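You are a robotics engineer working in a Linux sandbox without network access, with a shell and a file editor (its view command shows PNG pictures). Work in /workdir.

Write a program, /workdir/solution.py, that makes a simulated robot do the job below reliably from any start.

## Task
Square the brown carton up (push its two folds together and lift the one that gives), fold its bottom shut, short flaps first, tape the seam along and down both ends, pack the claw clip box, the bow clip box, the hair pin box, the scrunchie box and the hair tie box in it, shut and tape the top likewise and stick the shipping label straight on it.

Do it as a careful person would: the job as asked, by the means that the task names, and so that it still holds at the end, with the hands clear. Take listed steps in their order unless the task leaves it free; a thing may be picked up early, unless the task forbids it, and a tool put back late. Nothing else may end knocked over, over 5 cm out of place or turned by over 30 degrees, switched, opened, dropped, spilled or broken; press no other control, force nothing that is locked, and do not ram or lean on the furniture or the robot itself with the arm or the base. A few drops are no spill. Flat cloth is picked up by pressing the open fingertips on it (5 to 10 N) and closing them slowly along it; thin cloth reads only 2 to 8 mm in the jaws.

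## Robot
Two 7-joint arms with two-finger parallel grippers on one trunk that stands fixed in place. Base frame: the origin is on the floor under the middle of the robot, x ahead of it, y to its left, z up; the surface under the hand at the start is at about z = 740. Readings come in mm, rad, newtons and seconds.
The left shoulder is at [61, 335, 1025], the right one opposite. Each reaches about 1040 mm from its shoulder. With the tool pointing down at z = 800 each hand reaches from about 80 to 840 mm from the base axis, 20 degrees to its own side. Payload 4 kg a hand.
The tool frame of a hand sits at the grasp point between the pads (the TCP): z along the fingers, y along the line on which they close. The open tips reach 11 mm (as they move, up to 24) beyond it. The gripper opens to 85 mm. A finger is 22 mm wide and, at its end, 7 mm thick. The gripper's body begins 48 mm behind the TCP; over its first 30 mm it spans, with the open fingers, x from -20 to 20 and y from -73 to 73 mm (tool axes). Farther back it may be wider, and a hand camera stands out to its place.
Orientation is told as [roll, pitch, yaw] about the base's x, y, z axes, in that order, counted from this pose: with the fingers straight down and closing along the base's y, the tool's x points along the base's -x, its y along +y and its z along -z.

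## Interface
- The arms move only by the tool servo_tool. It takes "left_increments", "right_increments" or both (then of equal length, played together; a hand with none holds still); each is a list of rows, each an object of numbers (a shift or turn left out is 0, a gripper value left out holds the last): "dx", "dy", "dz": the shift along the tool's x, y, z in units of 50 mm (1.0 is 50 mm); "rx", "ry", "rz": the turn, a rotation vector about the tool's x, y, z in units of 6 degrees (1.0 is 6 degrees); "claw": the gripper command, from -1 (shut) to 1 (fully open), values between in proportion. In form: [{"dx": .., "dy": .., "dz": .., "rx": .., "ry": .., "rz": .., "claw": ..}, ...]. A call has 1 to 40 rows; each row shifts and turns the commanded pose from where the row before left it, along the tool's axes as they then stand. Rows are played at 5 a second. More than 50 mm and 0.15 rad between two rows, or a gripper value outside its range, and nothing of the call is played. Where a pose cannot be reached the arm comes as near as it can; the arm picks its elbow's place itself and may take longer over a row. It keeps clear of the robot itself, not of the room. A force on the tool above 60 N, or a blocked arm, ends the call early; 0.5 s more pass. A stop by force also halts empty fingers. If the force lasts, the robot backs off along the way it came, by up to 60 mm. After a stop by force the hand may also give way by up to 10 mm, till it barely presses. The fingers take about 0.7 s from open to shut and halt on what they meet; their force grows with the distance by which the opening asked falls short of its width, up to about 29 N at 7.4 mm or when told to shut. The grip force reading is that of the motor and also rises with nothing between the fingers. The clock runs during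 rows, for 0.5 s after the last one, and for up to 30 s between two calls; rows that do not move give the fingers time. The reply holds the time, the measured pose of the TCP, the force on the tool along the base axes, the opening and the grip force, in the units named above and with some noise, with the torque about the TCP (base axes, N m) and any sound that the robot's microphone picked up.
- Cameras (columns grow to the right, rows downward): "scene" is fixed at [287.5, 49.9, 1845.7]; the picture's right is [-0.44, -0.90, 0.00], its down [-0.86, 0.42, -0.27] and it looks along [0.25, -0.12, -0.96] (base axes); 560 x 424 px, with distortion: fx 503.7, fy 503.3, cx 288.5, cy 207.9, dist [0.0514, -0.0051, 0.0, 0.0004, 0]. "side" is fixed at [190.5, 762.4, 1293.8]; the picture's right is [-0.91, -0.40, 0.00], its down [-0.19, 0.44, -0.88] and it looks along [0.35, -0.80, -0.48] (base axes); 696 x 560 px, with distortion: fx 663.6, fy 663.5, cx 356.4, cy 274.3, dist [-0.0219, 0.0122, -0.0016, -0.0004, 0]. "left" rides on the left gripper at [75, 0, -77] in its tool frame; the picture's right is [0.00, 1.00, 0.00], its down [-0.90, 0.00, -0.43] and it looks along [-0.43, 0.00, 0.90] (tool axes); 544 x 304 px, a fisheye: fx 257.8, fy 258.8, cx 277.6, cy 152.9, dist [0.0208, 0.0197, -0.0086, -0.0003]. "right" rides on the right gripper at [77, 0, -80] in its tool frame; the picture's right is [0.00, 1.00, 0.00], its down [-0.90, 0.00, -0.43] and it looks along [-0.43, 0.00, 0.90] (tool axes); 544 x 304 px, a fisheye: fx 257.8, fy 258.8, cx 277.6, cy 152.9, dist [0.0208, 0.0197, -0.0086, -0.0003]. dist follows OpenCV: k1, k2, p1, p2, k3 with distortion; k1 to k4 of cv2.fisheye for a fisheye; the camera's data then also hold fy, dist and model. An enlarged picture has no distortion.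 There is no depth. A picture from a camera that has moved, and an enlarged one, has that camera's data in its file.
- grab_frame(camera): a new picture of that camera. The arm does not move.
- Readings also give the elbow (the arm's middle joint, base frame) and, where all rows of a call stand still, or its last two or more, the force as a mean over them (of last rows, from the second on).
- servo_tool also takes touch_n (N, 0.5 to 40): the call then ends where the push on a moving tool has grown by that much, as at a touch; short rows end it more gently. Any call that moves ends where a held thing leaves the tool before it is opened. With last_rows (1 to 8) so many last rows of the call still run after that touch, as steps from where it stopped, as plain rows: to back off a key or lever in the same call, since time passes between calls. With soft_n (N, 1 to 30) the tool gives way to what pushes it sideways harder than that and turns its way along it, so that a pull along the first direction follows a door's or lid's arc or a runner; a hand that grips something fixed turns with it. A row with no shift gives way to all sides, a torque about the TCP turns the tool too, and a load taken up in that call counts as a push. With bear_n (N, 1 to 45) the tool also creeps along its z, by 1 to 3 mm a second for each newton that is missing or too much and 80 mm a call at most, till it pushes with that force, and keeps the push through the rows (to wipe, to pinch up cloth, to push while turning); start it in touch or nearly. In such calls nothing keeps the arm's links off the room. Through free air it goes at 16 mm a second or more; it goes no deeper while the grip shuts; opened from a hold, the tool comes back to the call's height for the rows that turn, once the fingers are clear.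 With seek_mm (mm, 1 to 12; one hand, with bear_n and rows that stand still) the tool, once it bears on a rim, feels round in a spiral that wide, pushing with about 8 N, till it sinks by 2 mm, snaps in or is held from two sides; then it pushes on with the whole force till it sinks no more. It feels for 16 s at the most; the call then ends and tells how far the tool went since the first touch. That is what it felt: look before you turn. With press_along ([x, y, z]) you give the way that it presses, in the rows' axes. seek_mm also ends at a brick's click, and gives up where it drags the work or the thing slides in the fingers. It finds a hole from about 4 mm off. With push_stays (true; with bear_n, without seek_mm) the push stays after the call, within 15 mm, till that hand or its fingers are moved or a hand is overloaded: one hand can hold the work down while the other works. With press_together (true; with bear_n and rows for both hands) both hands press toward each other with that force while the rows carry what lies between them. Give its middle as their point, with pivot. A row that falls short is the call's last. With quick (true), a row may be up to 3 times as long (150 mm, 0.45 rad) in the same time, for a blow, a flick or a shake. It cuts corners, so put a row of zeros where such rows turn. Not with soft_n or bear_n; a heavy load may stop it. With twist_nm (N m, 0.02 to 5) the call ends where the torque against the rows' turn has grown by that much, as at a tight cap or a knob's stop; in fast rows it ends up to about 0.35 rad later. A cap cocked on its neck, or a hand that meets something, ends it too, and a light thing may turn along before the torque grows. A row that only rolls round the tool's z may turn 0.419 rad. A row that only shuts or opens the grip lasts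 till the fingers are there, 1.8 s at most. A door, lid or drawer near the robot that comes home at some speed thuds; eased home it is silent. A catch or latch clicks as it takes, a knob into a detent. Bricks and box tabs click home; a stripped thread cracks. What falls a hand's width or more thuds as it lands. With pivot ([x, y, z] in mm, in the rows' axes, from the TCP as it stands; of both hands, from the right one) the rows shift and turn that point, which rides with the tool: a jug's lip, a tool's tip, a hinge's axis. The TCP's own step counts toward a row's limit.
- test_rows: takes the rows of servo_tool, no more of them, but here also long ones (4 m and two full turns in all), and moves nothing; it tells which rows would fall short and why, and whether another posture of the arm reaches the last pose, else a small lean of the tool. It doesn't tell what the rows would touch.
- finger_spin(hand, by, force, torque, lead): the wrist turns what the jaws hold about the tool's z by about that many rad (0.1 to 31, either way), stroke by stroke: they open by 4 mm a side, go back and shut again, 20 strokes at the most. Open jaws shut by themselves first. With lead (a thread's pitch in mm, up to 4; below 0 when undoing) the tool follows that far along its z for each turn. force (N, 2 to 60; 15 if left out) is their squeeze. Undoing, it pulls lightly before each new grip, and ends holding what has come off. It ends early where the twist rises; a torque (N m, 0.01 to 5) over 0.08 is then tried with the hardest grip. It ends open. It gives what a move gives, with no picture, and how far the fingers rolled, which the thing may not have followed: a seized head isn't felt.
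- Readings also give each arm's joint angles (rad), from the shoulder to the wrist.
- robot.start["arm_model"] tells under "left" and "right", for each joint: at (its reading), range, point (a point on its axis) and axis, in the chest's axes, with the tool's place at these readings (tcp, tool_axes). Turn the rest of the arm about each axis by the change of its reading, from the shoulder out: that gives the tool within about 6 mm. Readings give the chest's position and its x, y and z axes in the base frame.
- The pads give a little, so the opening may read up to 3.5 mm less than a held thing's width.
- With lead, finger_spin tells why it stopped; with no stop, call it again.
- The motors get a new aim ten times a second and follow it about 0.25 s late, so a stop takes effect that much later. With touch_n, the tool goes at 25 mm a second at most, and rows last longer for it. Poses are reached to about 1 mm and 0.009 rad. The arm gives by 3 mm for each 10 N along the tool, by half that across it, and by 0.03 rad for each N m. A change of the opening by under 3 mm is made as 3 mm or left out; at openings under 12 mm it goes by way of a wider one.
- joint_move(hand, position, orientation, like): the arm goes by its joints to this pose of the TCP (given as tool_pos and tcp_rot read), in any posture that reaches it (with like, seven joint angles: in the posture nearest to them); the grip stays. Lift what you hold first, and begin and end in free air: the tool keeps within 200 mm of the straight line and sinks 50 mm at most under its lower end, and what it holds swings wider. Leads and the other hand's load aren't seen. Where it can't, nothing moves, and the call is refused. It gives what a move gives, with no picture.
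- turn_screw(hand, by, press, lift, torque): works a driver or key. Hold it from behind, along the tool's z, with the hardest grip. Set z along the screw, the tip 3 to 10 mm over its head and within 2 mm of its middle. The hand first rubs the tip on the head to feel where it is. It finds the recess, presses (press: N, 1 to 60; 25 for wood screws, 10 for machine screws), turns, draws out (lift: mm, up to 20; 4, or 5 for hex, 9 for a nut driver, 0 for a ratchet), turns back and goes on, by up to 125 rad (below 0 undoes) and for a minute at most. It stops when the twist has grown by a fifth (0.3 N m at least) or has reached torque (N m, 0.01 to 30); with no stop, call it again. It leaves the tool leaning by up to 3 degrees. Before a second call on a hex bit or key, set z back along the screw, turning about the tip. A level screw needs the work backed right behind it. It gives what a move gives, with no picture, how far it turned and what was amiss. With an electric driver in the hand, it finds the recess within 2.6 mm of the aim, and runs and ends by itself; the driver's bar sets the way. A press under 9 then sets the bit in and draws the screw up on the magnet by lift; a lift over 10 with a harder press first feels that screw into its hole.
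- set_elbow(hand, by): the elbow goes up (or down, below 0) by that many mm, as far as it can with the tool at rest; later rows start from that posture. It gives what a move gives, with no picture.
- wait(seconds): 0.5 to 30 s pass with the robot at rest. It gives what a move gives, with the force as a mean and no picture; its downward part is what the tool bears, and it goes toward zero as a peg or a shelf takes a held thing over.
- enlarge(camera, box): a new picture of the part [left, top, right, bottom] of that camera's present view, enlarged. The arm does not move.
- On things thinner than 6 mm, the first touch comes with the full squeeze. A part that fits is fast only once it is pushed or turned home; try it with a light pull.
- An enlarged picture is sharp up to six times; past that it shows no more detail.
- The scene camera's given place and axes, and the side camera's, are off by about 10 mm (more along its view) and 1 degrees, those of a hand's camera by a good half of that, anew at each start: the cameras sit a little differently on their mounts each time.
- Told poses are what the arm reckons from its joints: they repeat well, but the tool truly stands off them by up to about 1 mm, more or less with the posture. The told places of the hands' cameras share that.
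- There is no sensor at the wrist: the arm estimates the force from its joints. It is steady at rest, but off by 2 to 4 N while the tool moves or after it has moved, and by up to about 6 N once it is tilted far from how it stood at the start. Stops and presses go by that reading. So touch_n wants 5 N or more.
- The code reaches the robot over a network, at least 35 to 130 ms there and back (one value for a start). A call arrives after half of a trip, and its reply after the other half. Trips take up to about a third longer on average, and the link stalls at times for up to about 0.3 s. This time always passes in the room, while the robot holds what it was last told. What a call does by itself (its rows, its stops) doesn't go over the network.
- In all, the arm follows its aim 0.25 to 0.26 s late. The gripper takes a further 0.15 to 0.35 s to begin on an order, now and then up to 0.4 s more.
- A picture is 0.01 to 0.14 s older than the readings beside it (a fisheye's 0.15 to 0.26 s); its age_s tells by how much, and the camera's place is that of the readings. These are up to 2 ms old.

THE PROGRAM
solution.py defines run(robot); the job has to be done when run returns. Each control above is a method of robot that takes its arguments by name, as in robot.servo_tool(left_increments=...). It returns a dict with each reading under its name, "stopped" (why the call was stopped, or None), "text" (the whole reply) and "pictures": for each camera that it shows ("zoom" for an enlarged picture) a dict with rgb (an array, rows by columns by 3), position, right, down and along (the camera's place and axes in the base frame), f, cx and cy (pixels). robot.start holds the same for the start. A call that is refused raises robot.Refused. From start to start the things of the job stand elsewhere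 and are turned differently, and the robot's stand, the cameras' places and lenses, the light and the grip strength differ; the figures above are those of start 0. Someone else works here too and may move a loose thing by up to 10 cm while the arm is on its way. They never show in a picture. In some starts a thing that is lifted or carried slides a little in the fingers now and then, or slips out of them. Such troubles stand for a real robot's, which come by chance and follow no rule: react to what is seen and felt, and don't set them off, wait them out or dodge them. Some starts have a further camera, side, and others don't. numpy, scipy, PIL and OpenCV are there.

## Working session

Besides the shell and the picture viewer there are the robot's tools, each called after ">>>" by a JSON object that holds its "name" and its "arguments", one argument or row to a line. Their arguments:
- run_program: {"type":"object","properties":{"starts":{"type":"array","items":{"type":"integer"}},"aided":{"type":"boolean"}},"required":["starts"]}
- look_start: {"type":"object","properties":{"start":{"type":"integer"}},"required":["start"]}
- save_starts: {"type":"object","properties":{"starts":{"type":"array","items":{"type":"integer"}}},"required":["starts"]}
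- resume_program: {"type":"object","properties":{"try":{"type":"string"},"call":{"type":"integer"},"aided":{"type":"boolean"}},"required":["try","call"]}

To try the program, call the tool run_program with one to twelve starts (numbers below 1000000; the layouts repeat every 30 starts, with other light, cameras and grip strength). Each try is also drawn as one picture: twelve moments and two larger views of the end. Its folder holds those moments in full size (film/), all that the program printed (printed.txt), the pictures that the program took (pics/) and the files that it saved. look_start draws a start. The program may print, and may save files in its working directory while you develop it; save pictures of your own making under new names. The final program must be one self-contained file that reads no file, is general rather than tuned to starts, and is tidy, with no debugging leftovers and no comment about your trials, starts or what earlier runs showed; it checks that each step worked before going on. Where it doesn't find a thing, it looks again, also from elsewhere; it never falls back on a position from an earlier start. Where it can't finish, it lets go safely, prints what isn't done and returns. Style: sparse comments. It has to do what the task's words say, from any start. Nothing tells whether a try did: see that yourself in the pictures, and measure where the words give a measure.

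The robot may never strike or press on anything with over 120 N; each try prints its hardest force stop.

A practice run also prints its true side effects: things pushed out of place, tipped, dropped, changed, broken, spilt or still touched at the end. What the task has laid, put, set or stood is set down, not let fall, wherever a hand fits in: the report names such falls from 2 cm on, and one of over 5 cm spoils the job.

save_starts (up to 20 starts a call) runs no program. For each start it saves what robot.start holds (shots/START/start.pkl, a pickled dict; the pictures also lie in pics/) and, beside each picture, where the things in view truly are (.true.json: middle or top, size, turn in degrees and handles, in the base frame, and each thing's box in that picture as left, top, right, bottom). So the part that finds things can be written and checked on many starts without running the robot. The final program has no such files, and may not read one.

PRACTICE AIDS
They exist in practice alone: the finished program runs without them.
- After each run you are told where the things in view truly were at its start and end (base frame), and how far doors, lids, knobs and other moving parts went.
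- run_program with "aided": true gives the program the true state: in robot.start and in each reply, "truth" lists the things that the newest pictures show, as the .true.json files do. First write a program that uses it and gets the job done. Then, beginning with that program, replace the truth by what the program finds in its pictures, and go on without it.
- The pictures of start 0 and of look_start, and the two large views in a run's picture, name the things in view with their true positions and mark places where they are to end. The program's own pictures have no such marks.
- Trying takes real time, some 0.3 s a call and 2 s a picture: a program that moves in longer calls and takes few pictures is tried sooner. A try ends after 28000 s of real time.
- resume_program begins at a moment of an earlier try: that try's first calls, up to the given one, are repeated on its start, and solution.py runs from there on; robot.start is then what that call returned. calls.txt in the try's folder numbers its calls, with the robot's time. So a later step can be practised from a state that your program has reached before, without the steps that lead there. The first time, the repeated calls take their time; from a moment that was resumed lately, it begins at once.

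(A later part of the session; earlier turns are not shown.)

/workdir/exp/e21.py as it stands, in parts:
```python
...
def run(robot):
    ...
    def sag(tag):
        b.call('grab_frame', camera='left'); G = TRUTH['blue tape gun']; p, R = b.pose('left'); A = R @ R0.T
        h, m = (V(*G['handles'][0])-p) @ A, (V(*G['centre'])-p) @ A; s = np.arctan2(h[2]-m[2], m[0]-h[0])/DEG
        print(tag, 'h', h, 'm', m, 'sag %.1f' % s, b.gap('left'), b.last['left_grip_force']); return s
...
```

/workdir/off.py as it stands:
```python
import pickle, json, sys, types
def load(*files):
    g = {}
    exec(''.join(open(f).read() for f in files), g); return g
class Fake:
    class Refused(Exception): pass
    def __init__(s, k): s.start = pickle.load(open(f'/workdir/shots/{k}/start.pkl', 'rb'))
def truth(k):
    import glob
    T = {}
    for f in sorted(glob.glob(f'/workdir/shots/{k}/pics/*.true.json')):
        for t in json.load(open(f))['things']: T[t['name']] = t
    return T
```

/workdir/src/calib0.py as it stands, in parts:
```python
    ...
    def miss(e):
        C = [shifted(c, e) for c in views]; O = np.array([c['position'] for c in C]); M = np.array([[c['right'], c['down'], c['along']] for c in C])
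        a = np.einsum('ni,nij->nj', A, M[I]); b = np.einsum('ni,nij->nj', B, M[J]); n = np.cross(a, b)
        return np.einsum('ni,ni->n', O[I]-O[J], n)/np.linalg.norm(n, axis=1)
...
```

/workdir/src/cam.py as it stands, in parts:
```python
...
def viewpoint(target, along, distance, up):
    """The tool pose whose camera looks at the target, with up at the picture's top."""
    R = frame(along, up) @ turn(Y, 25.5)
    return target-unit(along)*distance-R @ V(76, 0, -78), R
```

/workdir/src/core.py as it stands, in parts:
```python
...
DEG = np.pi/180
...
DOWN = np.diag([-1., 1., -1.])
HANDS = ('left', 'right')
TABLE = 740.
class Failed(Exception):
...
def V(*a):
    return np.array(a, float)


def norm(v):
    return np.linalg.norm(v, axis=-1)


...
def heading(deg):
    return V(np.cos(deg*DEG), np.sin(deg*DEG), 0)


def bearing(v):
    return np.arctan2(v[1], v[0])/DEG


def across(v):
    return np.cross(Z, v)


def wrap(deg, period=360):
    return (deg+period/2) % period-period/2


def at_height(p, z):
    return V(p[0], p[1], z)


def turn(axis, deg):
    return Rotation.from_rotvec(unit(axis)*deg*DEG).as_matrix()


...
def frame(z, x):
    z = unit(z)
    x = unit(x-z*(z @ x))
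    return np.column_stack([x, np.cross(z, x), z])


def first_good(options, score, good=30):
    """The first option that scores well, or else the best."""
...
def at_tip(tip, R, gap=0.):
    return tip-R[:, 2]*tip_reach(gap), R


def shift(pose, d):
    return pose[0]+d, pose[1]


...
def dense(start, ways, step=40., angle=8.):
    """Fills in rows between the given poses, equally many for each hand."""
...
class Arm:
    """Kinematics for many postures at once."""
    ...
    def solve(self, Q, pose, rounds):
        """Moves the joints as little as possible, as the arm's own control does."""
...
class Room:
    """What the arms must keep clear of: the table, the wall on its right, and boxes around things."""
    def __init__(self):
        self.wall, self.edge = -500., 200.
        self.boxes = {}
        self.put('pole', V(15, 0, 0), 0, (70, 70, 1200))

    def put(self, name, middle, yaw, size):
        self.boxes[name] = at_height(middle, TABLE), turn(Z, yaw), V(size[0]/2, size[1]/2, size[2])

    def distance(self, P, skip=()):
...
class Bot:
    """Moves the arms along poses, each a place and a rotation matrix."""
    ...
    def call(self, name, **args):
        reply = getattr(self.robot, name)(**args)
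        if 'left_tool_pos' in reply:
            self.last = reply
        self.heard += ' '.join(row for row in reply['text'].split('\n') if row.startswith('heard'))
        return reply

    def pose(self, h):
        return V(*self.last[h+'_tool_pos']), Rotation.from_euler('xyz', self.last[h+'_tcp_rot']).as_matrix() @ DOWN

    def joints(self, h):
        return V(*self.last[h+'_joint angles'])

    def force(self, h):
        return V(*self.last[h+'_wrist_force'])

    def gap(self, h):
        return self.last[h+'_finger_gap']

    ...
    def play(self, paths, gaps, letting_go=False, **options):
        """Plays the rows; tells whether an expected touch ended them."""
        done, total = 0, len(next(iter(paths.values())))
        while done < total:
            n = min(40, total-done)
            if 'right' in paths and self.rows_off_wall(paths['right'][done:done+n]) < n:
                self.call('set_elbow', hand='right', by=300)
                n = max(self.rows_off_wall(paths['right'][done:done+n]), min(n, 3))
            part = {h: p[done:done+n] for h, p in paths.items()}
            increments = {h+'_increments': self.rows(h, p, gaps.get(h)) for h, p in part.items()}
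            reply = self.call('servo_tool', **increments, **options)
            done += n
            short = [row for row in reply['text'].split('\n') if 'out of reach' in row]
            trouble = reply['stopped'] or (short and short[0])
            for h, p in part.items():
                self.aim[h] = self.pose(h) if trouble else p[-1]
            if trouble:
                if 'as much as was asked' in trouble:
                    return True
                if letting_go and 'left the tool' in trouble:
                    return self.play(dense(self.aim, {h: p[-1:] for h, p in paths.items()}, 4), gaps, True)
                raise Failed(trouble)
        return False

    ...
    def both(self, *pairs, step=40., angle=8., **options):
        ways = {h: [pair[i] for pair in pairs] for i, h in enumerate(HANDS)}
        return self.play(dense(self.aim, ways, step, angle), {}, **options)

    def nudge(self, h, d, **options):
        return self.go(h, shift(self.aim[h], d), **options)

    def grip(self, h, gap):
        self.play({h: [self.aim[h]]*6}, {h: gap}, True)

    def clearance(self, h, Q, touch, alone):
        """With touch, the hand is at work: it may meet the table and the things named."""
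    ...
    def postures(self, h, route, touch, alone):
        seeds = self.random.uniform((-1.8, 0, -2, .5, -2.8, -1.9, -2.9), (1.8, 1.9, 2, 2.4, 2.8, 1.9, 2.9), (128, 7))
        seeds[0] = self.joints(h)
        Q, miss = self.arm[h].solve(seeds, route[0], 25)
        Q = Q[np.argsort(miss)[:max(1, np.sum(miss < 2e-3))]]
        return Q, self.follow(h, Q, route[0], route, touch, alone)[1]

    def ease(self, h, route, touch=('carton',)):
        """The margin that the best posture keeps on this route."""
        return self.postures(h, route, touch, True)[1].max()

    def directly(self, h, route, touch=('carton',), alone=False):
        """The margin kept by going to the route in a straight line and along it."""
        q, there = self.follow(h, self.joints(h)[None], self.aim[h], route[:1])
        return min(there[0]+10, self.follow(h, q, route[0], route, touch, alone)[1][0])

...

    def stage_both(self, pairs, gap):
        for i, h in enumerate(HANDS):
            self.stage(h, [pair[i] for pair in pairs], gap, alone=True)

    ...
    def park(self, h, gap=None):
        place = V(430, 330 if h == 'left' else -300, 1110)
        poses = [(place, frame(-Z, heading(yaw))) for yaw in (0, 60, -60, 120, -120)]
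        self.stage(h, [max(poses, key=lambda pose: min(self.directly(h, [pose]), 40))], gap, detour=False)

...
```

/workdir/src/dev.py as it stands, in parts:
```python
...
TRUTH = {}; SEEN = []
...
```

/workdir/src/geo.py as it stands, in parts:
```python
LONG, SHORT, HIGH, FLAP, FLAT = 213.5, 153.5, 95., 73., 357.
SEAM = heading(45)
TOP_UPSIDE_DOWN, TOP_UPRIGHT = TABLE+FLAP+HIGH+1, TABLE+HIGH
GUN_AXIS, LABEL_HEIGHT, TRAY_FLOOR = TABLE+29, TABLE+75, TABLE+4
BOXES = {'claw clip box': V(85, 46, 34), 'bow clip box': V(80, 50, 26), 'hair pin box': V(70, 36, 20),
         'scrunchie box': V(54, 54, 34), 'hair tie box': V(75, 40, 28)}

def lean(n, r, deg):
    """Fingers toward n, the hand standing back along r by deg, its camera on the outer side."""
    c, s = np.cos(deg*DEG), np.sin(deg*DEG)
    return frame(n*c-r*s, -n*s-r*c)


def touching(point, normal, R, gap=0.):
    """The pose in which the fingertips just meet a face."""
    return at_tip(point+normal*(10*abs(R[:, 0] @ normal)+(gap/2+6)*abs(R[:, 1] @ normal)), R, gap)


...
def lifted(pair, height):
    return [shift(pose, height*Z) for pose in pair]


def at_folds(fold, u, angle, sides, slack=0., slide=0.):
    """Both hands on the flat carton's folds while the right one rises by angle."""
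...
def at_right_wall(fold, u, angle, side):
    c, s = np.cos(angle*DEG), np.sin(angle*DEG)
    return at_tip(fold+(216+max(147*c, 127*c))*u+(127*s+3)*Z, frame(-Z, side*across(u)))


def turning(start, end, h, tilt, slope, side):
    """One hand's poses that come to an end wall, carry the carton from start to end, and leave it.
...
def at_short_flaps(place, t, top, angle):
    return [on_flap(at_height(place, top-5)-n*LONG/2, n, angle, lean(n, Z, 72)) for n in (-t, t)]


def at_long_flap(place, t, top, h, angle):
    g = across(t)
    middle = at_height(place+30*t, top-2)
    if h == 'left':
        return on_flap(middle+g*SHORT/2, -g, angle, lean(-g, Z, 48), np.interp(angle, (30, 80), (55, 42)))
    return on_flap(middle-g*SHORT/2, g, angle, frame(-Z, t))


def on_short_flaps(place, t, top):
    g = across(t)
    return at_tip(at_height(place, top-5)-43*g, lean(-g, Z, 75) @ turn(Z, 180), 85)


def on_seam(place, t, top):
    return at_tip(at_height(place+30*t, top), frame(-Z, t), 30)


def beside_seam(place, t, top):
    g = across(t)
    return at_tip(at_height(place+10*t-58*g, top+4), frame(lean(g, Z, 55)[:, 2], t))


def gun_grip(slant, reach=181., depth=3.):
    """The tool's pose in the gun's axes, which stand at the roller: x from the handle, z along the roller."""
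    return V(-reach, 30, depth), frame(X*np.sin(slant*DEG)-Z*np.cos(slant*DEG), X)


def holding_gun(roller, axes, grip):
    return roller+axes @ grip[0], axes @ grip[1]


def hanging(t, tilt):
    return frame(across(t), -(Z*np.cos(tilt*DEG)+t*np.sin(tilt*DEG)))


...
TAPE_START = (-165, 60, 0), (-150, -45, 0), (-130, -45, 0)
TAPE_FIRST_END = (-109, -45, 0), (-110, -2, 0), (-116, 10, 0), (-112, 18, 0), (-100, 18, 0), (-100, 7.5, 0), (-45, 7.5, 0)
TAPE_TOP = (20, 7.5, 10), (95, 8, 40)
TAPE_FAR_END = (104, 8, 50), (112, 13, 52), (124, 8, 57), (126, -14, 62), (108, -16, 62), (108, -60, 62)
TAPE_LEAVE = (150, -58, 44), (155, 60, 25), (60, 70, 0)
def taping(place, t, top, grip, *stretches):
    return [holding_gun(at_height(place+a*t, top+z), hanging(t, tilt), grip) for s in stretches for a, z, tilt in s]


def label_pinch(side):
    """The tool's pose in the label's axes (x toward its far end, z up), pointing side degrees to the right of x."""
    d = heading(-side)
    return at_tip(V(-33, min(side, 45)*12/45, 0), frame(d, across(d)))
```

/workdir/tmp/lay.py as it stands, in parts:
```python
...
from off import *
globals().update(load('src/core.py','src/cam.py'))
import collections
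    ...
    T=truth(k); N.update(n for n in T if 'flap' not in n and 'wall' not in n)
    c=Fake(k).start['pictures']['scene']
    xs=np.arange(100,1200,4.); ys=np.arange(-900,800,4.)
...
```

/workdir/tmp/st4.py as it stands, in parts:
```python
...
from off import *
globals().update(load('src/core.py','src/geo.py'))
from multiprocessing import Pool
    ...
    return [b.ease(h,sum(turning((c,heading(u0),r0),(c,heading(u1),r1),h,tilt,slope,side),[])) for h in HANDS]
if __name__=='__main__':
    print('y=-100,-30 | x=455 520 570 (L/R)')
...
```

```bash
cd /workdir && sed -i "s/self.put('pole', V(15, 0, 0), 0, (70, 70, 1200))/self.put('pole', V(-35, 0, 0), 0, (80, 80, 1200))/" src/core.py && sed -i 's/SEAM = heading(45)/SEAM = heading(40)/' src/geo.py && cat > src/job.py <<'E'


class Job(Eyes):
    def attempt(self, step, *args, times=3):
        for left in reversed(range(times)):
            try:
                return step(*args)
            except Failed as trouble:
                print(f'{step.__name__}: {trouble}')
                self.let_go()
                if not left:
                    raise

    def let_go(self):
        for h in HANDS:
            if h == 'left' and self.gun_taken:
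                self.withdraw_gun()
                continue
            p, R = self.aim[h] = self.pose(h)
            if p[2] < 1000:
                self.grip(h, min(85, self.gap(h)+12))
                self.go(h, (p-40*R[:, 2]+10*Z, R), step=10, letting_go=True)
                self.nudge(h, Z*max(0, 1000-self.aim[h][0][2]), step=25)
        if self.gun_taken:
            self.put_gun_back()
        for h in HANDS:
            self.park(h, 85)

    # Squaring up

    def make_room(self):
        """Slides the flat carton until a finger fits beside each fold."""
        for _ in range(4):
            fold, u = self.see_flat()
            v = across(u)
            outline = np.array([a*u+b*v for a in np.linspace(0, FLAT, 13) for b in np.linspace(-118, 118, 9)])
            fingers = np.array([a*u+b*v for a in (-23, FLAT+23) for b in (-11, 0, 11)])

            def room(points, d):
                return self.room.distance(fold+d+points+5*Z, ('table', 'carton')).min()

            if room(fingers, 0) > 2:
                return fold, u
            steps = np.arange(-80, 81, 4)
            moves = sorted((a*u+b*v for a in steps for b in steps), key=norm)
            move = first_good(moves, lambda d: min(room(fingers, d)-8, room(outline, d)-3), 0)
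            press = [at_tip(fold+FLAT/2*u+z*Z, frame(-Z, v), 70) for z in (150, 20, 3.5)]
            self.stage('right', press+[shift(press[2], move)], 70)
            self.go('right', press[1])
            self.go('right', press[2], step=4)
            self.nudge('right', move, step=5)
            self.nudge('right', 150*Z, step=25)
        raise Failed('no room beside the folds')

    def push_folds(self):
        fold, u = self.make_room()
        leaning = np.array([-d*u+1.15*d*Z+b*across(u) for d in range(0, 101, 10) for b in range(-120, 121, 20)])
        slide = first_good(range(0, 121, 5), lambda s: self.room.distance(fold+s*u+leaning, ('table', 'carton')).min(), 15)

        def route(sides):
            apart = at_folds(fold, u, 0, sides, 24)
            rise = [at_folds(fold, u, a, sides, 0, np.interp(a, (50, 90), (0, slide))) for a in np.r_[0:50:2, 50:93:3]]
            sink = [at_folds(fold, u, a, sides, 0, slide) for a in range(88, 46, -4)]
            away = [shift(sink[-1][0], 5*Z-12*u), shift(sink[-1][1], 40*u-8*Z)]
            return [lifted(apart, 130), lifted(apart, 18), apart]+rise+sink+[away, lifted(away, 110)]

        sides = [first_good((1, -1), lambda s: self.ease(h, [p[i] for p in route((s, s))])) for i, h in enumerate(HANDS)]
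        pairs = route(sides)
        self.stage_both(pairs, 0)
        self.both(pairs[1])
        if self.both(pairs[2], step=4, touch_n=10):
            raise Failed('a finger met something beside the fold')
        self.both(pairs[3], step=3)
        self.both(*pairs[4:-2])
        self.both(pairs[-2], step=8, letting_go=True)
        self.both(pairs[-1])
        self.place = fold+(slide+105)*u
        self.axis = u

    def set_creases(self, angle):
        """Bends the walls past square and holds them there, since card springs back."""
        u, v = self.axis, across(self.axis)
        fold, spot = self.place-105*u, self.place-107*v

        def holding(option):
            R = lean(v, Z, option[0]) @ turn(Z, option[1])
            return [touching(spot+d, Z, R, 70) for d in (170*Z-60*v, 35*Z-45*v, 12*Z, -1.5*Z)]

        def pushing(side):
            path = [at_right_wall(fold, u, a, side) for a in (*np.arange(max(26, angle-14), 130, 4), 131)]
            return [shift(path[0], 15*u+120*Z), shift(path[0], 15*u)]+path

        hold = holding(first_good(((52, 0), (58, 0), (45, 0)), lambda o: self.ease('left', holding(o))))
        push = pushing(first_good((1, -1), lambda s: self.ease('right', pushing(s))))
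        self.stage('left', hold, 70)
        self.go('left', *hold[1:3], step=25)
        self.go('left', hold[3], step=4)
        self.stage('right', push, 0)
        self.go('right', push[1], step=25)
        self.go('right', *push[2:])
        self.wait(20)
        self.go('right', *[at_right_wall(fold, u, a, np.sign(push[0][1][:, 0] @ v)) for a in range(128, 60, -5)])
        self.nudge('right', 20*u, step=8)
        self.go('left', hold[2], step=6)
        self.go('left', hold[1], hold[0])
        self.nudge('right', 130*Z)

    def square_up(self):
        for _ in range(6):
            angle = self.see_lying() if self.opened else 0
            if angle > 84:
                return
            if angle < 18:
                self.push_folds()
                self.opened = True
            else:
                self.set_creases(angle)
        raise Failed('the carton does not stay square')

    # Turning

    def work_place(self):
        """A free spot from which the left hand reaches both ends of the seam."""
        spots = V(*[(x, y, TABLE) for x in range(380, 641, 5) for y in range(-220, 121, 5)])
        around = V(*[(x, y, 12) for x in np.linspace(-130, 130, 7) for y in np.linspace(-145, 145, 7) if np.hypot(x, y) < 165])
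        free = self.room.distance(spots[:, None]+around, ('table', 'carton')).min(1)
        x, y = spots[:, 0], spots[:, 1]
        cost = 10*np.maximum(0, 8-free)+10*np.maximum(0, self.room.edge+145-x)+.3*np.abs(x-525)+.1*np.abs(y+60)
        cost += np.maximum(0, 605-norm((spots-self.arm['left'].shoulder)[:, :2]))+np.maximum(0, self.room.wall+530-y)
        return spots[cost.argmin()]

    def turn_carton(self, place, axis, roll):
        """Takes the carton between both hands by its end walls."""
        start, end = (self.place, self.axis, self.roll), (place, axis, roll)
        if roll == self.roll:
            options = [(tilt, slope, 0) for slope in (60, 70, 45) for tilt in (15, -25, 0, 35)]
        else:
            options = [(tilt, slope, 180) for slope in (27, 35, 20, 45) for tilt in (45, 35, 57)]
        routes = [turning(start, end, h, *first_good(options, lambda o: self.ease(h, sum(turning(start, end, h, *o), []))))
                  for h in HANDS]
        come, carry, leave = [list(zip(*part)) for part in zip(*routes)]
        self.stage_both(come+carry+leave, 56)
        self.both(come[1])
        self.both(come[2], step=10)
        self.both(carry[0], step=3)
        self.both(*carry[1:-1], step=12)
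        self.both(carry[-1], step=3)
        self.place, self.axis, self.roll = end
        self.both(leave[0], step=3, letting_go=True)
        self.both(leave[1], step=12)
        self.both(leave[2])
        self.see_carton()

    def turn_to(self, axis, roll):
        while self.roll < roll:
            if abs(wrap(bearing(self.axis)+90)) > 18:
                self.turn_carton(self.spot, -Y, self.roll)
            else:
                self.turn_carton(self.spot, -Y, self.roll+90)
        if self.axis @ axis < np.cos(5*DEG) or norm(self.place-self.spot) > 15:
            self.turn_carton(self.spot, axis, roll)

    # Flaps

    def fold_short_flaps(self):
        angles = range(-25, 141 if self.roll == 90 else 127, 5)
        path = [at_short_flaps(self.place, -self.axis, self.top(), a) for a in angles]
        self.stage_both([lifted(path[0], 70)]+path[::6], 0)
        self.both(*path)
        self.wait(20)
        self.both(*path[:12:-2], lifted(path[13], 90))
        self.flaps_in = True

    def fold_long_flaps(self):
        """Ends with the right hand holding both flaps down across the seam."""
        where = self.place, -self.axis, self.top()
        left = [at_long_flap(*where, 'left', a) for a in range(-25, 96, 5)]
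        right = [at_long_flap(*where, 'right', a) for a in range(-25, 81, 5)]
        short, seam, deeper = on_short_flaps(*where), on_seam(*where), at_long_flap(*where, 'left', 98)
        back = -short[1][:, 2]
        self.stage('left', [shift(left[0], 90*Z)]+left[::6], 0)
        self.stage('right', [shift(short, 120*back), short], 85)
        self.go('right', shift(short, 50*back))
        self.go('right', short, step=6)
        self.go('left', *left[:-1])
        self.go('right', shift(short, 30*back), step=8)
        self.go('right', shift(short, 120*back))
        self.stage('right', [shift(right[0], 50*Z)]+right[::7]+[seam, beside_seam(*where)], 0)
        self.go('right', *right)
        self.go('left', deeper, step=4)
        self.go('right', shift(seam, 3*Z), step=4, gap=30)
        self.go('right', shift(seam, -8*Z), step=3)
        g = across(-self.axis)
        self.nudge('left', 20*Z+10*g, step=6)
        self.nudge('left', 120*Z+80*g)

    # Taping

    def take_gun(self):
        roller, axes = self.see_gun()

        def route(slant):
            pick = holding_gun(roller, axes, gun_grip(slant))
            return [shift(pick, 160*Z), pick, shift(pick, 250*Z)]

        slant = first_good((20, 16, 12, 8, 4), lambda s: self.ease('left', route(s), ('gun',)), 15)
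        above, pick, high = route(slant)
        self.gun_rest, self.gun_high = pick, high
        self.stage('left', [above, pick, high]+self.gun_way(gun_grip(slant)), 55, ('gun', 'carton'))
        self.go('left', shift(pick, 45*Z))
        if self.go('left', pick, step=8, touch_n=10):
            raise Failed('the hand met something on its way to the gun')
        self.grip('left', 0)
        if not 17 < self.gap('left') < 27:
            raise Failed('the handle is not between the fingers')
        self.gun_taken, self.in_hand = True, gun_grip(slant)
        self.nudge('left', 30*Z, step=5)
        self.go('left', high, step=20)

    def gun_way(self, grip):
        """From above the gun's place, wide of the right hand, to the seam's near end."""
        t = -self.axis
        return [(at_height(self.gun_rest[0]+50*X, 1140), hanging(heading(10), 0) @ grip[1]),
                (at_height(self.place-110*t+130*across(t), 1160), hanging(heading(30), 0) @ grip[1])]

    def withdraw_gun(self):
        p, R = self.aim['left'] = self.pose('left')
        roller = p-R @ self.in_hand[1].T @ self.in_hand[0]
        if roller[2] < self.top()+40 and norm((roller-self.place)[:2]) < 200:
            if roller[2] < self.top()+5:
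                self.nudge('left', 30*self.axis*np.sign((roller-self.place) @ self.axis), step=6)
            self.nudge('left', Z*(self.top()+60-roller[2]), step=12)

    def put_gun_back(self):
        way = self.gun_way(self.in_hand)
        down = [self.gun_high, self.gun_rest]
        self.stage('left', way[:1]+down, None, ('gun', 'table'))
        self.go('left', self.gun_high, step=25, angle=5)
        self.go('left', shift(self.gun_rest, 120*Z), step=20)
        self.go('left', shift(self.gun_rest, Z), step=6)
        self.grip('left', 50)
        self.gun_taken, self.arm['left'].load = False, np.zeros((0, 4))
        self.nudge('left', 40*Z, step=10)
        self.nudge('left', 150*Z)

    def run_tape(self):
        where = self.place, -self.axis, self.top()
        self.go('left', self.gun_way(self.in_hand)[0], step=25, angle=5)
        self.see_grip()
        self.go('left', self.gun_way(self.in_hand)[1], step=25, angle=5)

        def poses(*stretches):
            return taping(*where, self.in_hand, *stretches)

        self.stage('left', poses(TAPE_START, TAPE_FIRST_END, TAPE_TOP, TAPE_FAR_END, TAPE_LEAVE), None, ('carton', 'gun'), True)
        self.go('left', *poses(TAPE_START[1:]), step=15)
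        self.heard = ''
        self.go('left', *poses(TAPE_FIRST_END), step=3.5)
        if 'rip' not in self.heard:
            raise Failed('the tape did not take')
        aside = beside_seam(*where)
        self.nudge('right', 25*Z, step=6)
        self.go('right', shift(aside, 25*Z), step=10, gap=0)
        self.go('right', shift(aside, -8*Z), step=4)
        self.go('left', *poses(TAPE_TOP), step=5)
        self.go('left', *poses(TAPE_FAR_END), step=3)
        for tilt in range(50, 17, -4):
            self.go('left', *poses([(107+(62-tilt)*.15, -60, tilt)]), step=4, angle=2)
            if 'snap' in self.heard:
                break
        else:
            raise Failed('the tape was not cut')
        self.go('left', *poses([(150, -60, tilt)]), step=5)
        self.go('left', *poses(TAPE_LEAVE[1:]), step=20, angle=5)
        self.nudge('right', 30*Z, step=10)
        self.nudge('right', 90*Z+30*across(self.axis))

    def shut_and_tape(self):
        self.fold_long_flaps()
        self.take_gun()
        self.run_tape()
        self.put_gun_back()
        self.shut = True
        self.see_carton()
        self.see_tape()

    # Packing

    def pack(self, name, along, aside, floor, pushed_to=None):
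        """Sets a box down at along and aside from the carton's middle, floor above its bottom."""
        length, width, height = BOXES[name]
        t, g = -self.axis, across(-self.axis)
        inward = -np.sign(aside)*g
        R = frame(-Z, inward)
        hold = min(height-7, 18)
        offset = abs(aside)-27
        rest = at_tip(at_height(self.place+along*t+aside*g, TABLE+8+floor+height-hold)+offset*inward, R, width)
        over = at_height(rest[0], TOP_UPRIGHT+FLAP+60), R
        middle, ways = self.see_box(name)

        def route(x):
            pick = at_tip(at_height(middle, TRAY_FLOOR+height-hold)+offset*x, frame(-Z, x), width)
            return [shift(pick, 110*Z), pick, (at_height(pick[0], over[0][2]), pick[1]), over, rest]

        above, pick, high, _, _ = path = route(first_good(ways, lambda x: self.directly('right', route(x), ('carton', 'tray'))))
        self.stage('right', path, width+13, ('carton', 'tray'))
        self.go('right', shift(pick, (hold+12)*Z))
        if self.go('right', pick, step=5, touch_n=8):
            raise Failed(f'the hand met something on its way to the {name}')
        self.grip('right', width-5)
        if abs(self.gap('right')-width+1) > 3:
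            raise Failed(f'the {name} is not between the fingers')
        self.nudge('right', 30*Z, step=8)
        self.go('right', high, over, shift(rest, 45*Z), step=25)
        if abs(self.gap('right')-width+1) > 3:
            raise Failed(f'the {name} has left the fingers')
        self.go('right', rest, step=5, touch_n=7)
        self.grip('right', width+11)
        if pushed_to:
            end = np.sign(pushed_to)*t
            behind = at_tip(at_height(rest[0], TABLE+18)-end*(width/2+28), R, 30)
            self.nudge('right', (hold+12)*Z, step=10)
            self.go('right', shift(behind, (height+2)*Z), step=15, gap=30)
            self.go('right', behind, step=8)
            self.nudge('right', end*(abs(pushed_to-along)+6), step=5)
            self.nudge('right', -end*8, step=5)
        self.nudge('right', 40*Z, step=12)
        self.go('right', (at_height(self.aim['right'][0], over[0][2]), R))

    # Labelling

    def stick_label(self):
        middle, along = self.see_label()
        t, g = -self.axis, across(-self.axis)
        goal = at_height(self.place+39*g, self.top())

        def held(side, origin, axes):
            p, R = label_pinch(side)
            return origin+axes @ p, axes @ R

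        def taking(side):
            pinch = held(side, middle, frame(Z, along))
            before = shift(pinch, -60*pinch[1][:, 2])
            return [shift(before, 130*Z), before, pinch, shift(pinch, 50*(Z-along)), shift(pinch, 200*Z-70*along)]

        def laying(side):
            axes = turn(g, 25) @ frame(Z, t)
            low = held(side, goal+22*Z-33*t+33*axes[:, 0], axes)
            out = shift(low, -60*low[1][:, 2])
            return [shift(low, 130*Z), shift(low, 35*Z), low, out, shift(out, 110*Z)]

        def dab(a, z):
            return at_tip(goal+a*t+z*Z, frame(-Z, t), 34)

        side = first_good((50, 65, 35, 80, 90), lambda s: min(self.ease('left', r(s)) for r in (taking, laying)), 12)
        take, lay = taking(side), laying(side)
        self.stage('left', take, 30)
        self.go('left', take[1])
        if self.go('left', take[2], step=8, touch_n=8):
            raise Failed('the hand met something on its way to the label')
        self.grip('left', 0)
        self.go('left', take[3], step=4)
        self.go('left', take[4], step=20)
        self.stage('left', lay)
        self.go('left', lay[1], step=15)
        self.go('left', lay[2], step=5)
        self.stage('right', [dab(38, 90), dab(38, 0), dab(-40, 0)], 34, alone=True)
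        self.go('right', dab(38, 15))
        self.go('right', dab(38, -4), step=4)
        self.go('right', dab(38, 5), dab(22, 5), dab(22, -4), step=4)
        self.grip('left', 14)
        self.go('left', lay[3], step=5, letting_go=True)
        self.go('left', lay[4])
        self.park('left')
        for a, b in ((22, 5), (5, -12), (-12, -27), (-27, -40), (-40, 41)):
            self.go('right', dab(a, 12), dab(b, 12), dab(b, -4), step=4)
        self.go('right', dab(41, 90), step=20)

    def work(self):
        self.survey()
        self.attempt(self.square_up)
        self.spot = self.work_place()
        self.attempt(self.turn_to, -Y, 90)
        self.attempt(self.fold_short_flaps)
        self.attempt(self.turn_to, -SEAM, 90)
        self.attempt(self.shut_and_tape)
        self.attempt(self.turn_to, -Y, 270)
        self.shut = self.flaps_in = False
        self.park('left')
        self.attempt(self.pack, 'claw clip box', 33, -26, 0, 70)
        self.attempt(self.pack, 'bow clip box', -33, -26, 0, -68)
        self.attempt(self.pack, 'hair pin box', 0, -31, 0)
        self.attempt(self.pack, 'scrunchie box', 0, 41, 0)
        self.attempt(self.pack, 'hair tie box', 0, -31, 20)
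        self.see_carton()
        self.attempt(self.fold_short_flaps)
        self.attempt(self.turn_to, -SEAM, 270)
        self.attempt(self.shut_and_tape)
        self.attempt(self.stick_label)
        self.let_go()


def run(robot):
    try:
        Job(robot).work()
    except Failed as trouble:
        print('Not done:', trouble)
E
cat > src/eyes.py <<'E'


class Eyes(Bot):
    """Knows where the things are."""

    def __init__(self, robot):
        super().__init__(robot)
        self.mount = {h: np.zeros(6) for h in HANDS}
        self.place, self.axis, self.roll = None, -Y, 0
        self.opened = self.flaps_in = self.shut = self.gun_taken = False

    def top(self):
        return TOP_UPSIDE_DOWN if self.roll == 90 else TOP_UPRIGHT

    def picture(self, h):
        self.wait(.5)
        return self.call('grab_frame', camera=h)['pictures'][h]

    def look(self, h, target, along, distance, ups):
        """Brings the hand's camera to see the target clear of the fingers."""
        poses = [viewpoint(target, along, distance, up) for up in ups]
        pose = first_good(poses, lambda p: self.directly(h, [p], ()), 25)
        if self.directly(h, [pose], ()) < 25:
            pose = first_good(poses, lambda p: self.ease(h, [p], ()))
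        other = HANDS[h == 'left']
        if norm((self.aim[other][0]-target)[:2]) < 300 and not self.holding_down:
            self.park(other)
        self.stage(h, [pose], 85, ())
        return self.picture(h)

    holding_down = False

    def note_carton(self):
        size = {0: (220, 240, 160), 90: (220, 160, 170 if self.shut else 245), 180: (220, 240, 160),
                270: (220, 160, 96 if self.shut else 170)}[self.roll]
        self.room.put('carton', self.place, bearing(self.axis), size)

    def note_gun(self, roller, axes):
        yaw = bearing(axes[:, 0])
        self.room.put('gun handle', roller+axes @ V(-225, 30, 0), yaw, (150, 26, 46))
        self.room.put('gun roll', roller+axes @ V(-108, 58, 0), yaw, (104, 104, 58))
        self.room.put('gun roller', roller+axes @ V(-25, 10, 0), yaw, (78, 48, 58))

    def note_leaflet(self, middle, yaw):
        R = turn(Z, yaw) @ turn(X, -33)
        self.room.boxes['leaflet'] = at_height(middle, TABLE+133)+R[:, 1]*60, R, V(212, 62, 160)

    def note_grip(self):
        p, R = self.in_hand
        balls = V((0, 0, 0, 28), (-108, 58, 0, 56), (-270, 30, 0, 25))
        self.arm['left'].load = np.c_[(balls[:, :3]-p) @ R, balls[:, 3]]

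    def survey_views(self, h):
        s = 1 if h == 'left' else -1
        target = V(500, 130 if h == 'left' else -210, TABLE)
        views = ((0, 0, 0), (22, 0, 0), (20, 180, -60*s), (28, -90*s, -100*s), (25, 90*s, 45*s), (0, 0, -90*s))
        return [self.look(h, target, heading(side)*np.sin(tilt*DEG)-Z*np.cos(tilt*DEG), 450, [heading(up)])
                for tilt, side, up in views]
E
cat > src/see_truth.py <<'E'

class Eyes(Eyes):
    def tr(self, name):
        return TRUTH[name]
    def survey(self):
        B, r = self.arm['right'].balls(self.joints('right')[None])
        self.room.wall = min(-500, (B[0, :, 1]-r).min()-25)
        self.room.put('things', V(560, 0, 0), 0, (700, 1300, 110)); self.room.put('leaflet', V(880, 0, 0), 0, (300, 900, 265))
        self.park('right', 85); self.survey_views('left'); self.park('left'); self.survey_views('right')
        del self.room.boxes['things']
        L = LAYOUT; self.room.edge, self.room.wall = L[0], L[1]
        l = TRUTH.get('carton leaflet') or dict(centre=(L[0]+500, L[1]+650, 873), yaw=-90); self.note_leaflet(V(*l['centre']), l['yaw'])
        t = self.tr('white order tray'); self.room.put('tray', V(*t['centre']), t['yaw'], (215, 205, 38))
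        l = self.tr('shipping label'); self.label = V(*l['centre']); a = heading(l['yaw']+90); self.room.put('feeder', self.label+a*60, bearing(a), (110, 100, 106))
        self.gun = self.gun_truth(); self.note_gun(*self.gun)
        c = self.tr('brown carton'); self.place, self.axis = at_height(c['centre'], TABLE), heading(c['yaw'])
    def gun_truth(self):
        g = self.tr('blue tape gun'); G = turn(Z, g['yaw']); return at_height(g['handles'][0], GUN_AXIS)+G @ V(237.5, -30, 0), G
    def see_flat(self):
        v = across(self.axis); self.look('left', self.place+73*self.axis-40*v, -Z, 400, [v, -v])
        if REAL: c = self.tr('brown carton'); self.place, self.axis = at_height(c['centre'], TABLE), heading(c['yaw'])
        elif self.room.distance(self.place+275*self.axis+5*Z, ('table',)) < 6 and self.looked: self.place = self.place-26*self.axis
        self.looked = True
        return self.place-105*self.axis, self.axis
    looked = False; seen = 0
    def see_lying(self):
        v = across(self.axis); self.room.put('carton', self.place+50*self.axis, bearing(self.axis), (330, 240, 160))
        self.look('left', self.place+50*Z, v*.5-Z*.87, 380, [-v, self.axis, -self.axis, v])
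        self.seen += 1
        if not REAL: return 38 if self.seen == 1 else 87
        c = self.tr('brown carton'); self.place, self.axis = at_height(c['centre'], TABLE), heading(c['yaw'])
        angle = self.tr('brown carton left wall')['now']
        if angle > 84: self.place = self.place+self.axis*SHORT/2*np.cos(angle*DEG); self.note_carton()
        return angle
    def see_carton(self):
        self.note_carton(); v = across(self.axis)
        self.look('left', at_height(self.place, self.top()), -Z, 300 if self.roll == 90 else 330, [v, -self.axis, self.axis, -v])
        if REAL:
            c = self.tr('brown carton'); i = self.tr('brown carton inside'); old = self.place, self.axis
            if self.roll in (90, 270): self.place = at_height(i['top'], TABLE)
            self.axis = heading(bearing(self.axis)+wrap(c['yaw']-bearing(self.axis), 180))
            print('    carton off', self.place-old[0], '%.1f' % wrap(bearing(self.axis)-bearing(old[1])))
        self.note_carton()
    def see_gun(self):
        roller, G = self.gun; self.holding_down = True
        self.look('left', roller+G @ V(-150, 30, 0), -Z, 300, [X, -Y, Y]); self.holding_down = False
        self.gun = self.gun_truth(); self.note_gun(*self.gun); return self.gun
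    def see_grip(self):
        self.picture('left'); p, R = self.pose('left'); p0, R0 = self.in_hand; s0 = np.arcsin(R0[0, 2])/DEG
        if REAL:
            g = self.tr('blue tape gun'); A = R @ R0.T; h, m = (V(*g['handles'][0])-p) @ A, (V(*g['centre'])-p) @ A
            sag = np.arctan2(h[2]-m[2], m[0]-h[0])/DEG; S = turn(Y, sag); m = m @ S
            self.in_hand = gun_grip(s0+sag, m[0]+142, -m[2]); print('    grip slant %.0f -> %.1f' % (s0, s0+sag), self.in_hand[0], self.gap('left'), self.last['left_grip_force'])
        elif SAG: self.in_hand = gun_grip(38, 194)
        self.note_grip()
    def see_tape(self):
        t = -self.axis
        for h, n in (('right', -t), ('left', t)):
            self.look(h, at_height(self.place+108*n, self.top()-20), -n*.64-Z*.77, 220, [n, across(n), -across(n)])
    def see_box(self, name):
        t = self.tr(name); self.look('right', V(*t['centre']), -Z, 250, [X, Y, -Y, -X]); t = self.tr(name)
        return V(*t['centre']), [heading(t['yaw']), -heading(t['yaw'])]
    def see_label(self):
        self.look('left', self.label, -Z, 240, [X, -Y, Y]); l = self.tr('shipping label'); a = heading(l['yaw']+90)
        self.label = V(*l['centre']); self.room.put('feeder', self.label+a*60, bearing(a), (110, 100, 106))
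        return self.label, a
E
cat > sim.py <<'E'
"""Kinematic dry run of the job on the 30 layouts: python3 sim.py [layouts]"""
import sys, os; os.environ['OMP_NUM_THREADS'] = '1'
from off import *
import numpy as np, io, contextlib, traceback
A = pickle.load(open('/workdir/tmp/layouts.pkl', 'rb'))
def go(k):
    G = load('src/core.py', 'src/cam.py', 'src/geo.py', 'src/eyes.py', 'src/see_truth.py', 'src/job.py'); globals().update(G)
    G.update(TRUTH=A[k], LAYOUT=A[k]['edges'], REAL=False, SAG=int(os.environ.get('SAG', 0)))
    log = []; where = ['']
    class Sim(Fake):
        def __init__(s):
            super().__init__(k); s.arm = {h: Arm(s.start, h) for h in HANDS}; s.q = {h: V(*s.start[h+'_joint angles']) for h in HANDS}
            b = Bot(s); s.cmd = dict(b.aim); s.gaps = dict(left=85, right=85); s.n = 0; s.jumps = 0
        def reply(s, text=''):
            s.n += 1; r = dict(text=text+'\nheard: rip snap', stopped=None, pictures=dict(left=0, right=0))
            for h in HANDS:
                p, R = s.cmd[h]; r.update({h+'_tool_pos': p, h+'_tcp_rot': Rotation.from_matrix(R @ DOWN.T).as_euler('xyz'), h+'_joint angles': s.q[h], h+'_finger_gap': s.gaps[h], h+'_wrist_force': Z*0})
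            return r
        def servo_tool(s, **a):
            for h in HANDS:
                for row in a.get(h+'_increments', ()):
                    p, R = s.cmd[h]; d = V(row['dx'], row['dy'], row['dz'])*50; w = V(row['rx'], row['ry'], row['rz'])*6*DEG
                    assert norm(d) < 50 and norm(w) < .15
                    s.cmd[h] = p+R @ d, R @ Rotation.from_rotvec(w).as_matrix(); Q, miss = s.arm[h].solve(s.q[h][None], s.cmd[h], 3); s.q[h] = Q[0]
                    if 'claw' in row: s.gaps[h] = (row['claw']+1)*42.5+3 if row['claw'] > -1 else 22
                    if miss[0] > .006: return s.reply(h+' hand out of reach')
                    B, r = s.arm[h].balls(Q); m = (J.room.distance(B[0, :7])-r[:7]).min()
                    if m < -3 and not any(l[0] == 'HIT' and l[1] == where[0] for l in log): log.append(('HIT', where[0], h[0], int(m)))
            return s.reply()
        def joint_move(s, hand, position, orientation, like):
            s.q[hand] = V(*like); s.cmd[hand] = V(*position), Rotation.from_euler('xyz', orientation).as_matrix() @ DOWN; s.jumps += 1; return s.reply()
        def set_elbow(s, hand, by):
            arm = s.arm[hand]; q = s.q[hand][None]
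            for _ in range(25):
                c = [arm.solve(q+d*V(0, 0, .05, 0, 0, 0, 0), s.cmd[hand], 3) for d in (1, -1)]
                c = [x[0] for x in c if x[1][0] < 1e-3]+[q]; q = max(c, key=lambda Q: arm.balls(Q)[0][0, 1, 2])
            s.q[hand] = q[0]; return s.reply()
        def wait(s, seconds): return s.reply()
        def grab_frame(s, camera): return s.reply()
    st = Bot.stage
    def stage(self, h, *a, **kw):
        where[0] = '/'.join(f.name for f in traceback.extract_stack()[:-1] if f.name not in ('attempt', 'work', 'go', '<module>', 'worker', 'mapstar', 'stage', 'stage_both', '<listcomp>') and f.filename == '<string>')+str(self.roll)
        m = st(self, h, *a, **kw)
        if m < 10: log.append((where[0], h[0], int(m)))
        return m
    Bot.stage = stage
    def attempt(self, step, *args, times=1): return step(*args)
    Job.attempt = attempt
    s = Sim(); J = Job(s); end = 'ok'
    try: J.work()
    except Failed as e: end = 'FAIL %s %s' % (where[0], e)
    return '%2d %s calls %d jumps %d spot %s %s' % (k, end, s.n, s.jumps, getattr(J, 'spot', Z)[:2], ' '.join(':'.join(map(str, l)) for l in log))
if __name__ == '__main__':
    from multiprocessing import Pool
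    with Pool(2) as p:
        for r in p.imap(go, list(map(int, sys.argv[1:])) or range(30)): print(r, flush=True)
E
time python3 sim.py 7 0 1 2
```

```text
 7 FAIL survey/survey_views/look0 the left arm has no clear way calls 13 jumps 0 spot [0. 0.] 
 0 FAIL survey/survey_views/look0 the left arm has no clear way calls 13 jumps 0 spot [0. 0.] 
 1 FAIL survey/survey_views/look0 the left arm has no clear way calls 13 jumps 0 spot [0. 0.] 
 2 FAIL survey/survey_views/look0 the left arm has no clear way calls 13 jumps 0 spot [0. 0.] 
real	0m1.106s
user	0m1.686s
sys	0m0.161s
```

```bash
cd /workdir && cat > tmp/st5.py <<'E'
import sys; sys.path.insert(0,'/workdir')
from off import *
globals().update(load('src/core.py','src/cam.py','src/geo.py'))
b=Bot(Fake(7)); b.room.put('things', V(560, 0, 0), 0, (700, 1300, 110)); b.room.put('leaflet', V(880, 0, 0), 0, (300, 900, 265))
for h,s in (('left',1),('right',-1)):
    target = V(500, 130 if h == 'left' else -210, TABLE)
    print(h,'up =',(0,-45,-90,-135,180,90,45))
    for tilt,side in ((0,0),(20,0),(20,180),(28,-90),(25,90)):
        al=heading(side*s)*np.sin(tilt*DEG)-Z*np.cos(tilt*DEG)
        print(tilt,side,[int(max(-99,b.ease(h,[viewpoint(target,al,420,heading(up*s))],()))) for up in (0,-45,-90,-135,180,90,45)])
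E
python3 tmp/st5.py
```

```text
left up = (0, -45, -90, -135, 180, 90, 45)
0 0 [99, 99, 99, 83, -99, 72, 99]
20 0 [56, 34, 99, 99, 99, 99, 99]
20 180 [99, 99, 46, -99, -99, -99, 48]
28 -90 [99, 99, 99, 92, 38, 99, 99]
25 90 [99, 99, 99, -99, -99, -99, 78]
right up = (0, -45, -90, -135, 180, 90, 45)
0 0 [99, 99, 63, 69, -99, 99, 99]
20 0 [19, 24, 63, 99, 99, 99, 99]
20 180 [99, 99, 29, -99, -99, -99, 87]
28 -90 [-47, -99, -99, -99, -47, 83, 50]
25 90 [99, 99, 99, 14, -99, -99, 99]
```

```bash
cd /workdir && python3 - <<'E'
s=open('src/eyes.py').read()
a=s.index('        views = ((0, 0, 0)')
s=s[:a]+'''        views = ((0, 0, 0), (20, 180, 45), (15, -90, 90), (25, 90, -20), (0, 0, -80), (22, 0, -125))
        return [self.look(h, target, heading(s*side)*np.sin(tilt*DEG)-Z*np.cos(tilt*DEG), 420, [heading(s*up)])
                for tilt, side, up in views]
'''
open('src/eyes.py','w').write(s)
E
time python3 sim.py 7 0 1 2
```

```text
 7 FAIL turn_to/turn_carton0 the right arm has no clear way calls 75 jumps 3 spot [565.   0.] square_up/push_folds0:l:7
 0 FAIL square_up/push_folds0 the left arm has no clear way calls 42 jumps 0 spot [0. 0.] 
 1 FAIL turn_to/turn_carton0 the left arm has no clear way calls 74 jumps 2 spot [500. -85.] 
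 2 FAIL square_up/push_folds0 the right arm has no clear way calls 43 jumps 0 spot [0. 0.] 
real	0m6.991s
user	0m13.642s
sys	0m0.100s
```

```bash
cd /workdir && cat > src/explain.py <<'E'

def explain(b, h, route, touch=('carton',), alone=False):
    Q, m = b.postures(h, route, touch, alone); q = Q[m.argmax()][None]; arm = b.arm[h]; worst = (1e9,)
    P = dense({h: route[0]}, {h: route}, 50, 10)[h]
    for k, pose in enumerate(P):
        q, miss = arm.solve(q, pose, 3); j = np.minimum(q-arm.low, arm.high-q)[0]*250; B, r = arm.balls(q); B = B[0]
        c = [(j.min(), 'j%d' % (j.argmin()+1)), (100-miss[0]*2e4, 'miss')]
        for n in list(b.room.boxes)+['table', 'wall']:
            rm = Room(); rm.boxes = {n: b.room.boxes[n]} if n in b.room.boxes else {}; rm.wall = b.room.wall if n == 'wall' else -1e4
            d = rm.distance(B, () if n == 'table' else ('table',))-r; d[7] = 1e3; d[8:] += 15
            if n == 'table' or n.split()[0] in touch: d[8:] = 1e3
            c.append((d.min(), '%s/ball%d' % (n, d.argmin())))
        c.append((b.clearance(h, q, touch, alone)[0]+.1, 'self'))
        w = min(c)
        if w[0] < worst[0]-.1 and worst[0] > -15: worst = (w[0], w[1], '%d/%d' % (k, len(P)))
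    return '[%.0f %s @%s]' % worst
E
python3 - <<'E'
s=open('/workdir/sim.py').read()
s=s.replace("'src/job.py')","'src/job.py', 'src/explain.py')")
s=s.replace("""        m = st(self, h, *a, **kw)
        if m < 10: log.append((where[0], h[0], int(m)))""","""        why = lambda: explain(self, h, a[0], a[2] if len(a) > 2 else ('carton',), kw.get('alone', len(a) > 3 and a[3]))
        w = where[0]
        try: m = st(self, h, *a, **kw)
        except Failed: log.append((w, h[0], 'X', why())); raise
        if m < int(os.environ.get('LIM', 8)): log.append((w.split('/')[-1], h[0], int(m), why()))""")
s=s.replace("end = 'FAIL %s %s' % (where[0], e)","end = 'FAIL %s' % e")
open('/workdir/sim.py','w').write(s)
E
time python3 sim.py 7 0 1 2 3 4 5 6
```

```text
 7 FAIL the right arm has no clear way calls 74 jumps 1 spot [565.   0.] push_folds0:l:7:[7 gun roll/ball10 @44/60] turn_to/turn_carton0:r:X:[-4 carton/ball6 @6/32]
 0 FAIL the left arm has no clear way calls 42 jumps 0 spot [0. 0.] square_up/push_folds0:l:X:[-16 gun roll/ball9 @42/60]
 1 FAIL the left arm has no clear way calls 74 jumps 2 spot [500. -85.] turn_to/turn_carton0:l:X:[-7248 miss @0/32]
 2 FAIL the right arm has no clear way calls 43 jumps 0 spot [0. 0.] square_up/push_folds0:r:X:[-394 miss @3/60]
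 3 FAIL the right arm has no clear way calls 42 jumps 0 spot [0. 0.] square_up/push_folds/make_room0:r:X:[-16 self @1/6]
 4 FAIL the left arm has no clear way calls 42 jumps 0 spot [0. 0.] square_up/push_folds0:l:X:[-18 gun roll/ball9 @42/60]
 5 FAIL the right arm has no clear way calls 75 jumps 3 spot [535. -40.] turn_to/turn_carton0:r:X:[-4 carton/ball6 @26/32]
 6 FAIL the left arm has no clear way calls 429 jumps 34 spot [525. -60.] fold_short_flaps90:l:5:[6 carton/ball6 @7/8] fold_short_flaps90:r:5:[6 carton/ball6 @7/8] HIT:fold_short_flaps90:l:-5 fold_short_flaps270:l:6:[7 carton/ball6 @7/8] fold_short_flaps270:r:6:[7 carton/ball6 @7/8] run_tape270:l:1:[2 leaflet/ball14 @24/35] park270:l:1:[100 miss @0/1] stick_label270:l:X:[-618 miss @4/9]
real	0m34.925s
user	0m46.721s
sys	0m0.093s
```

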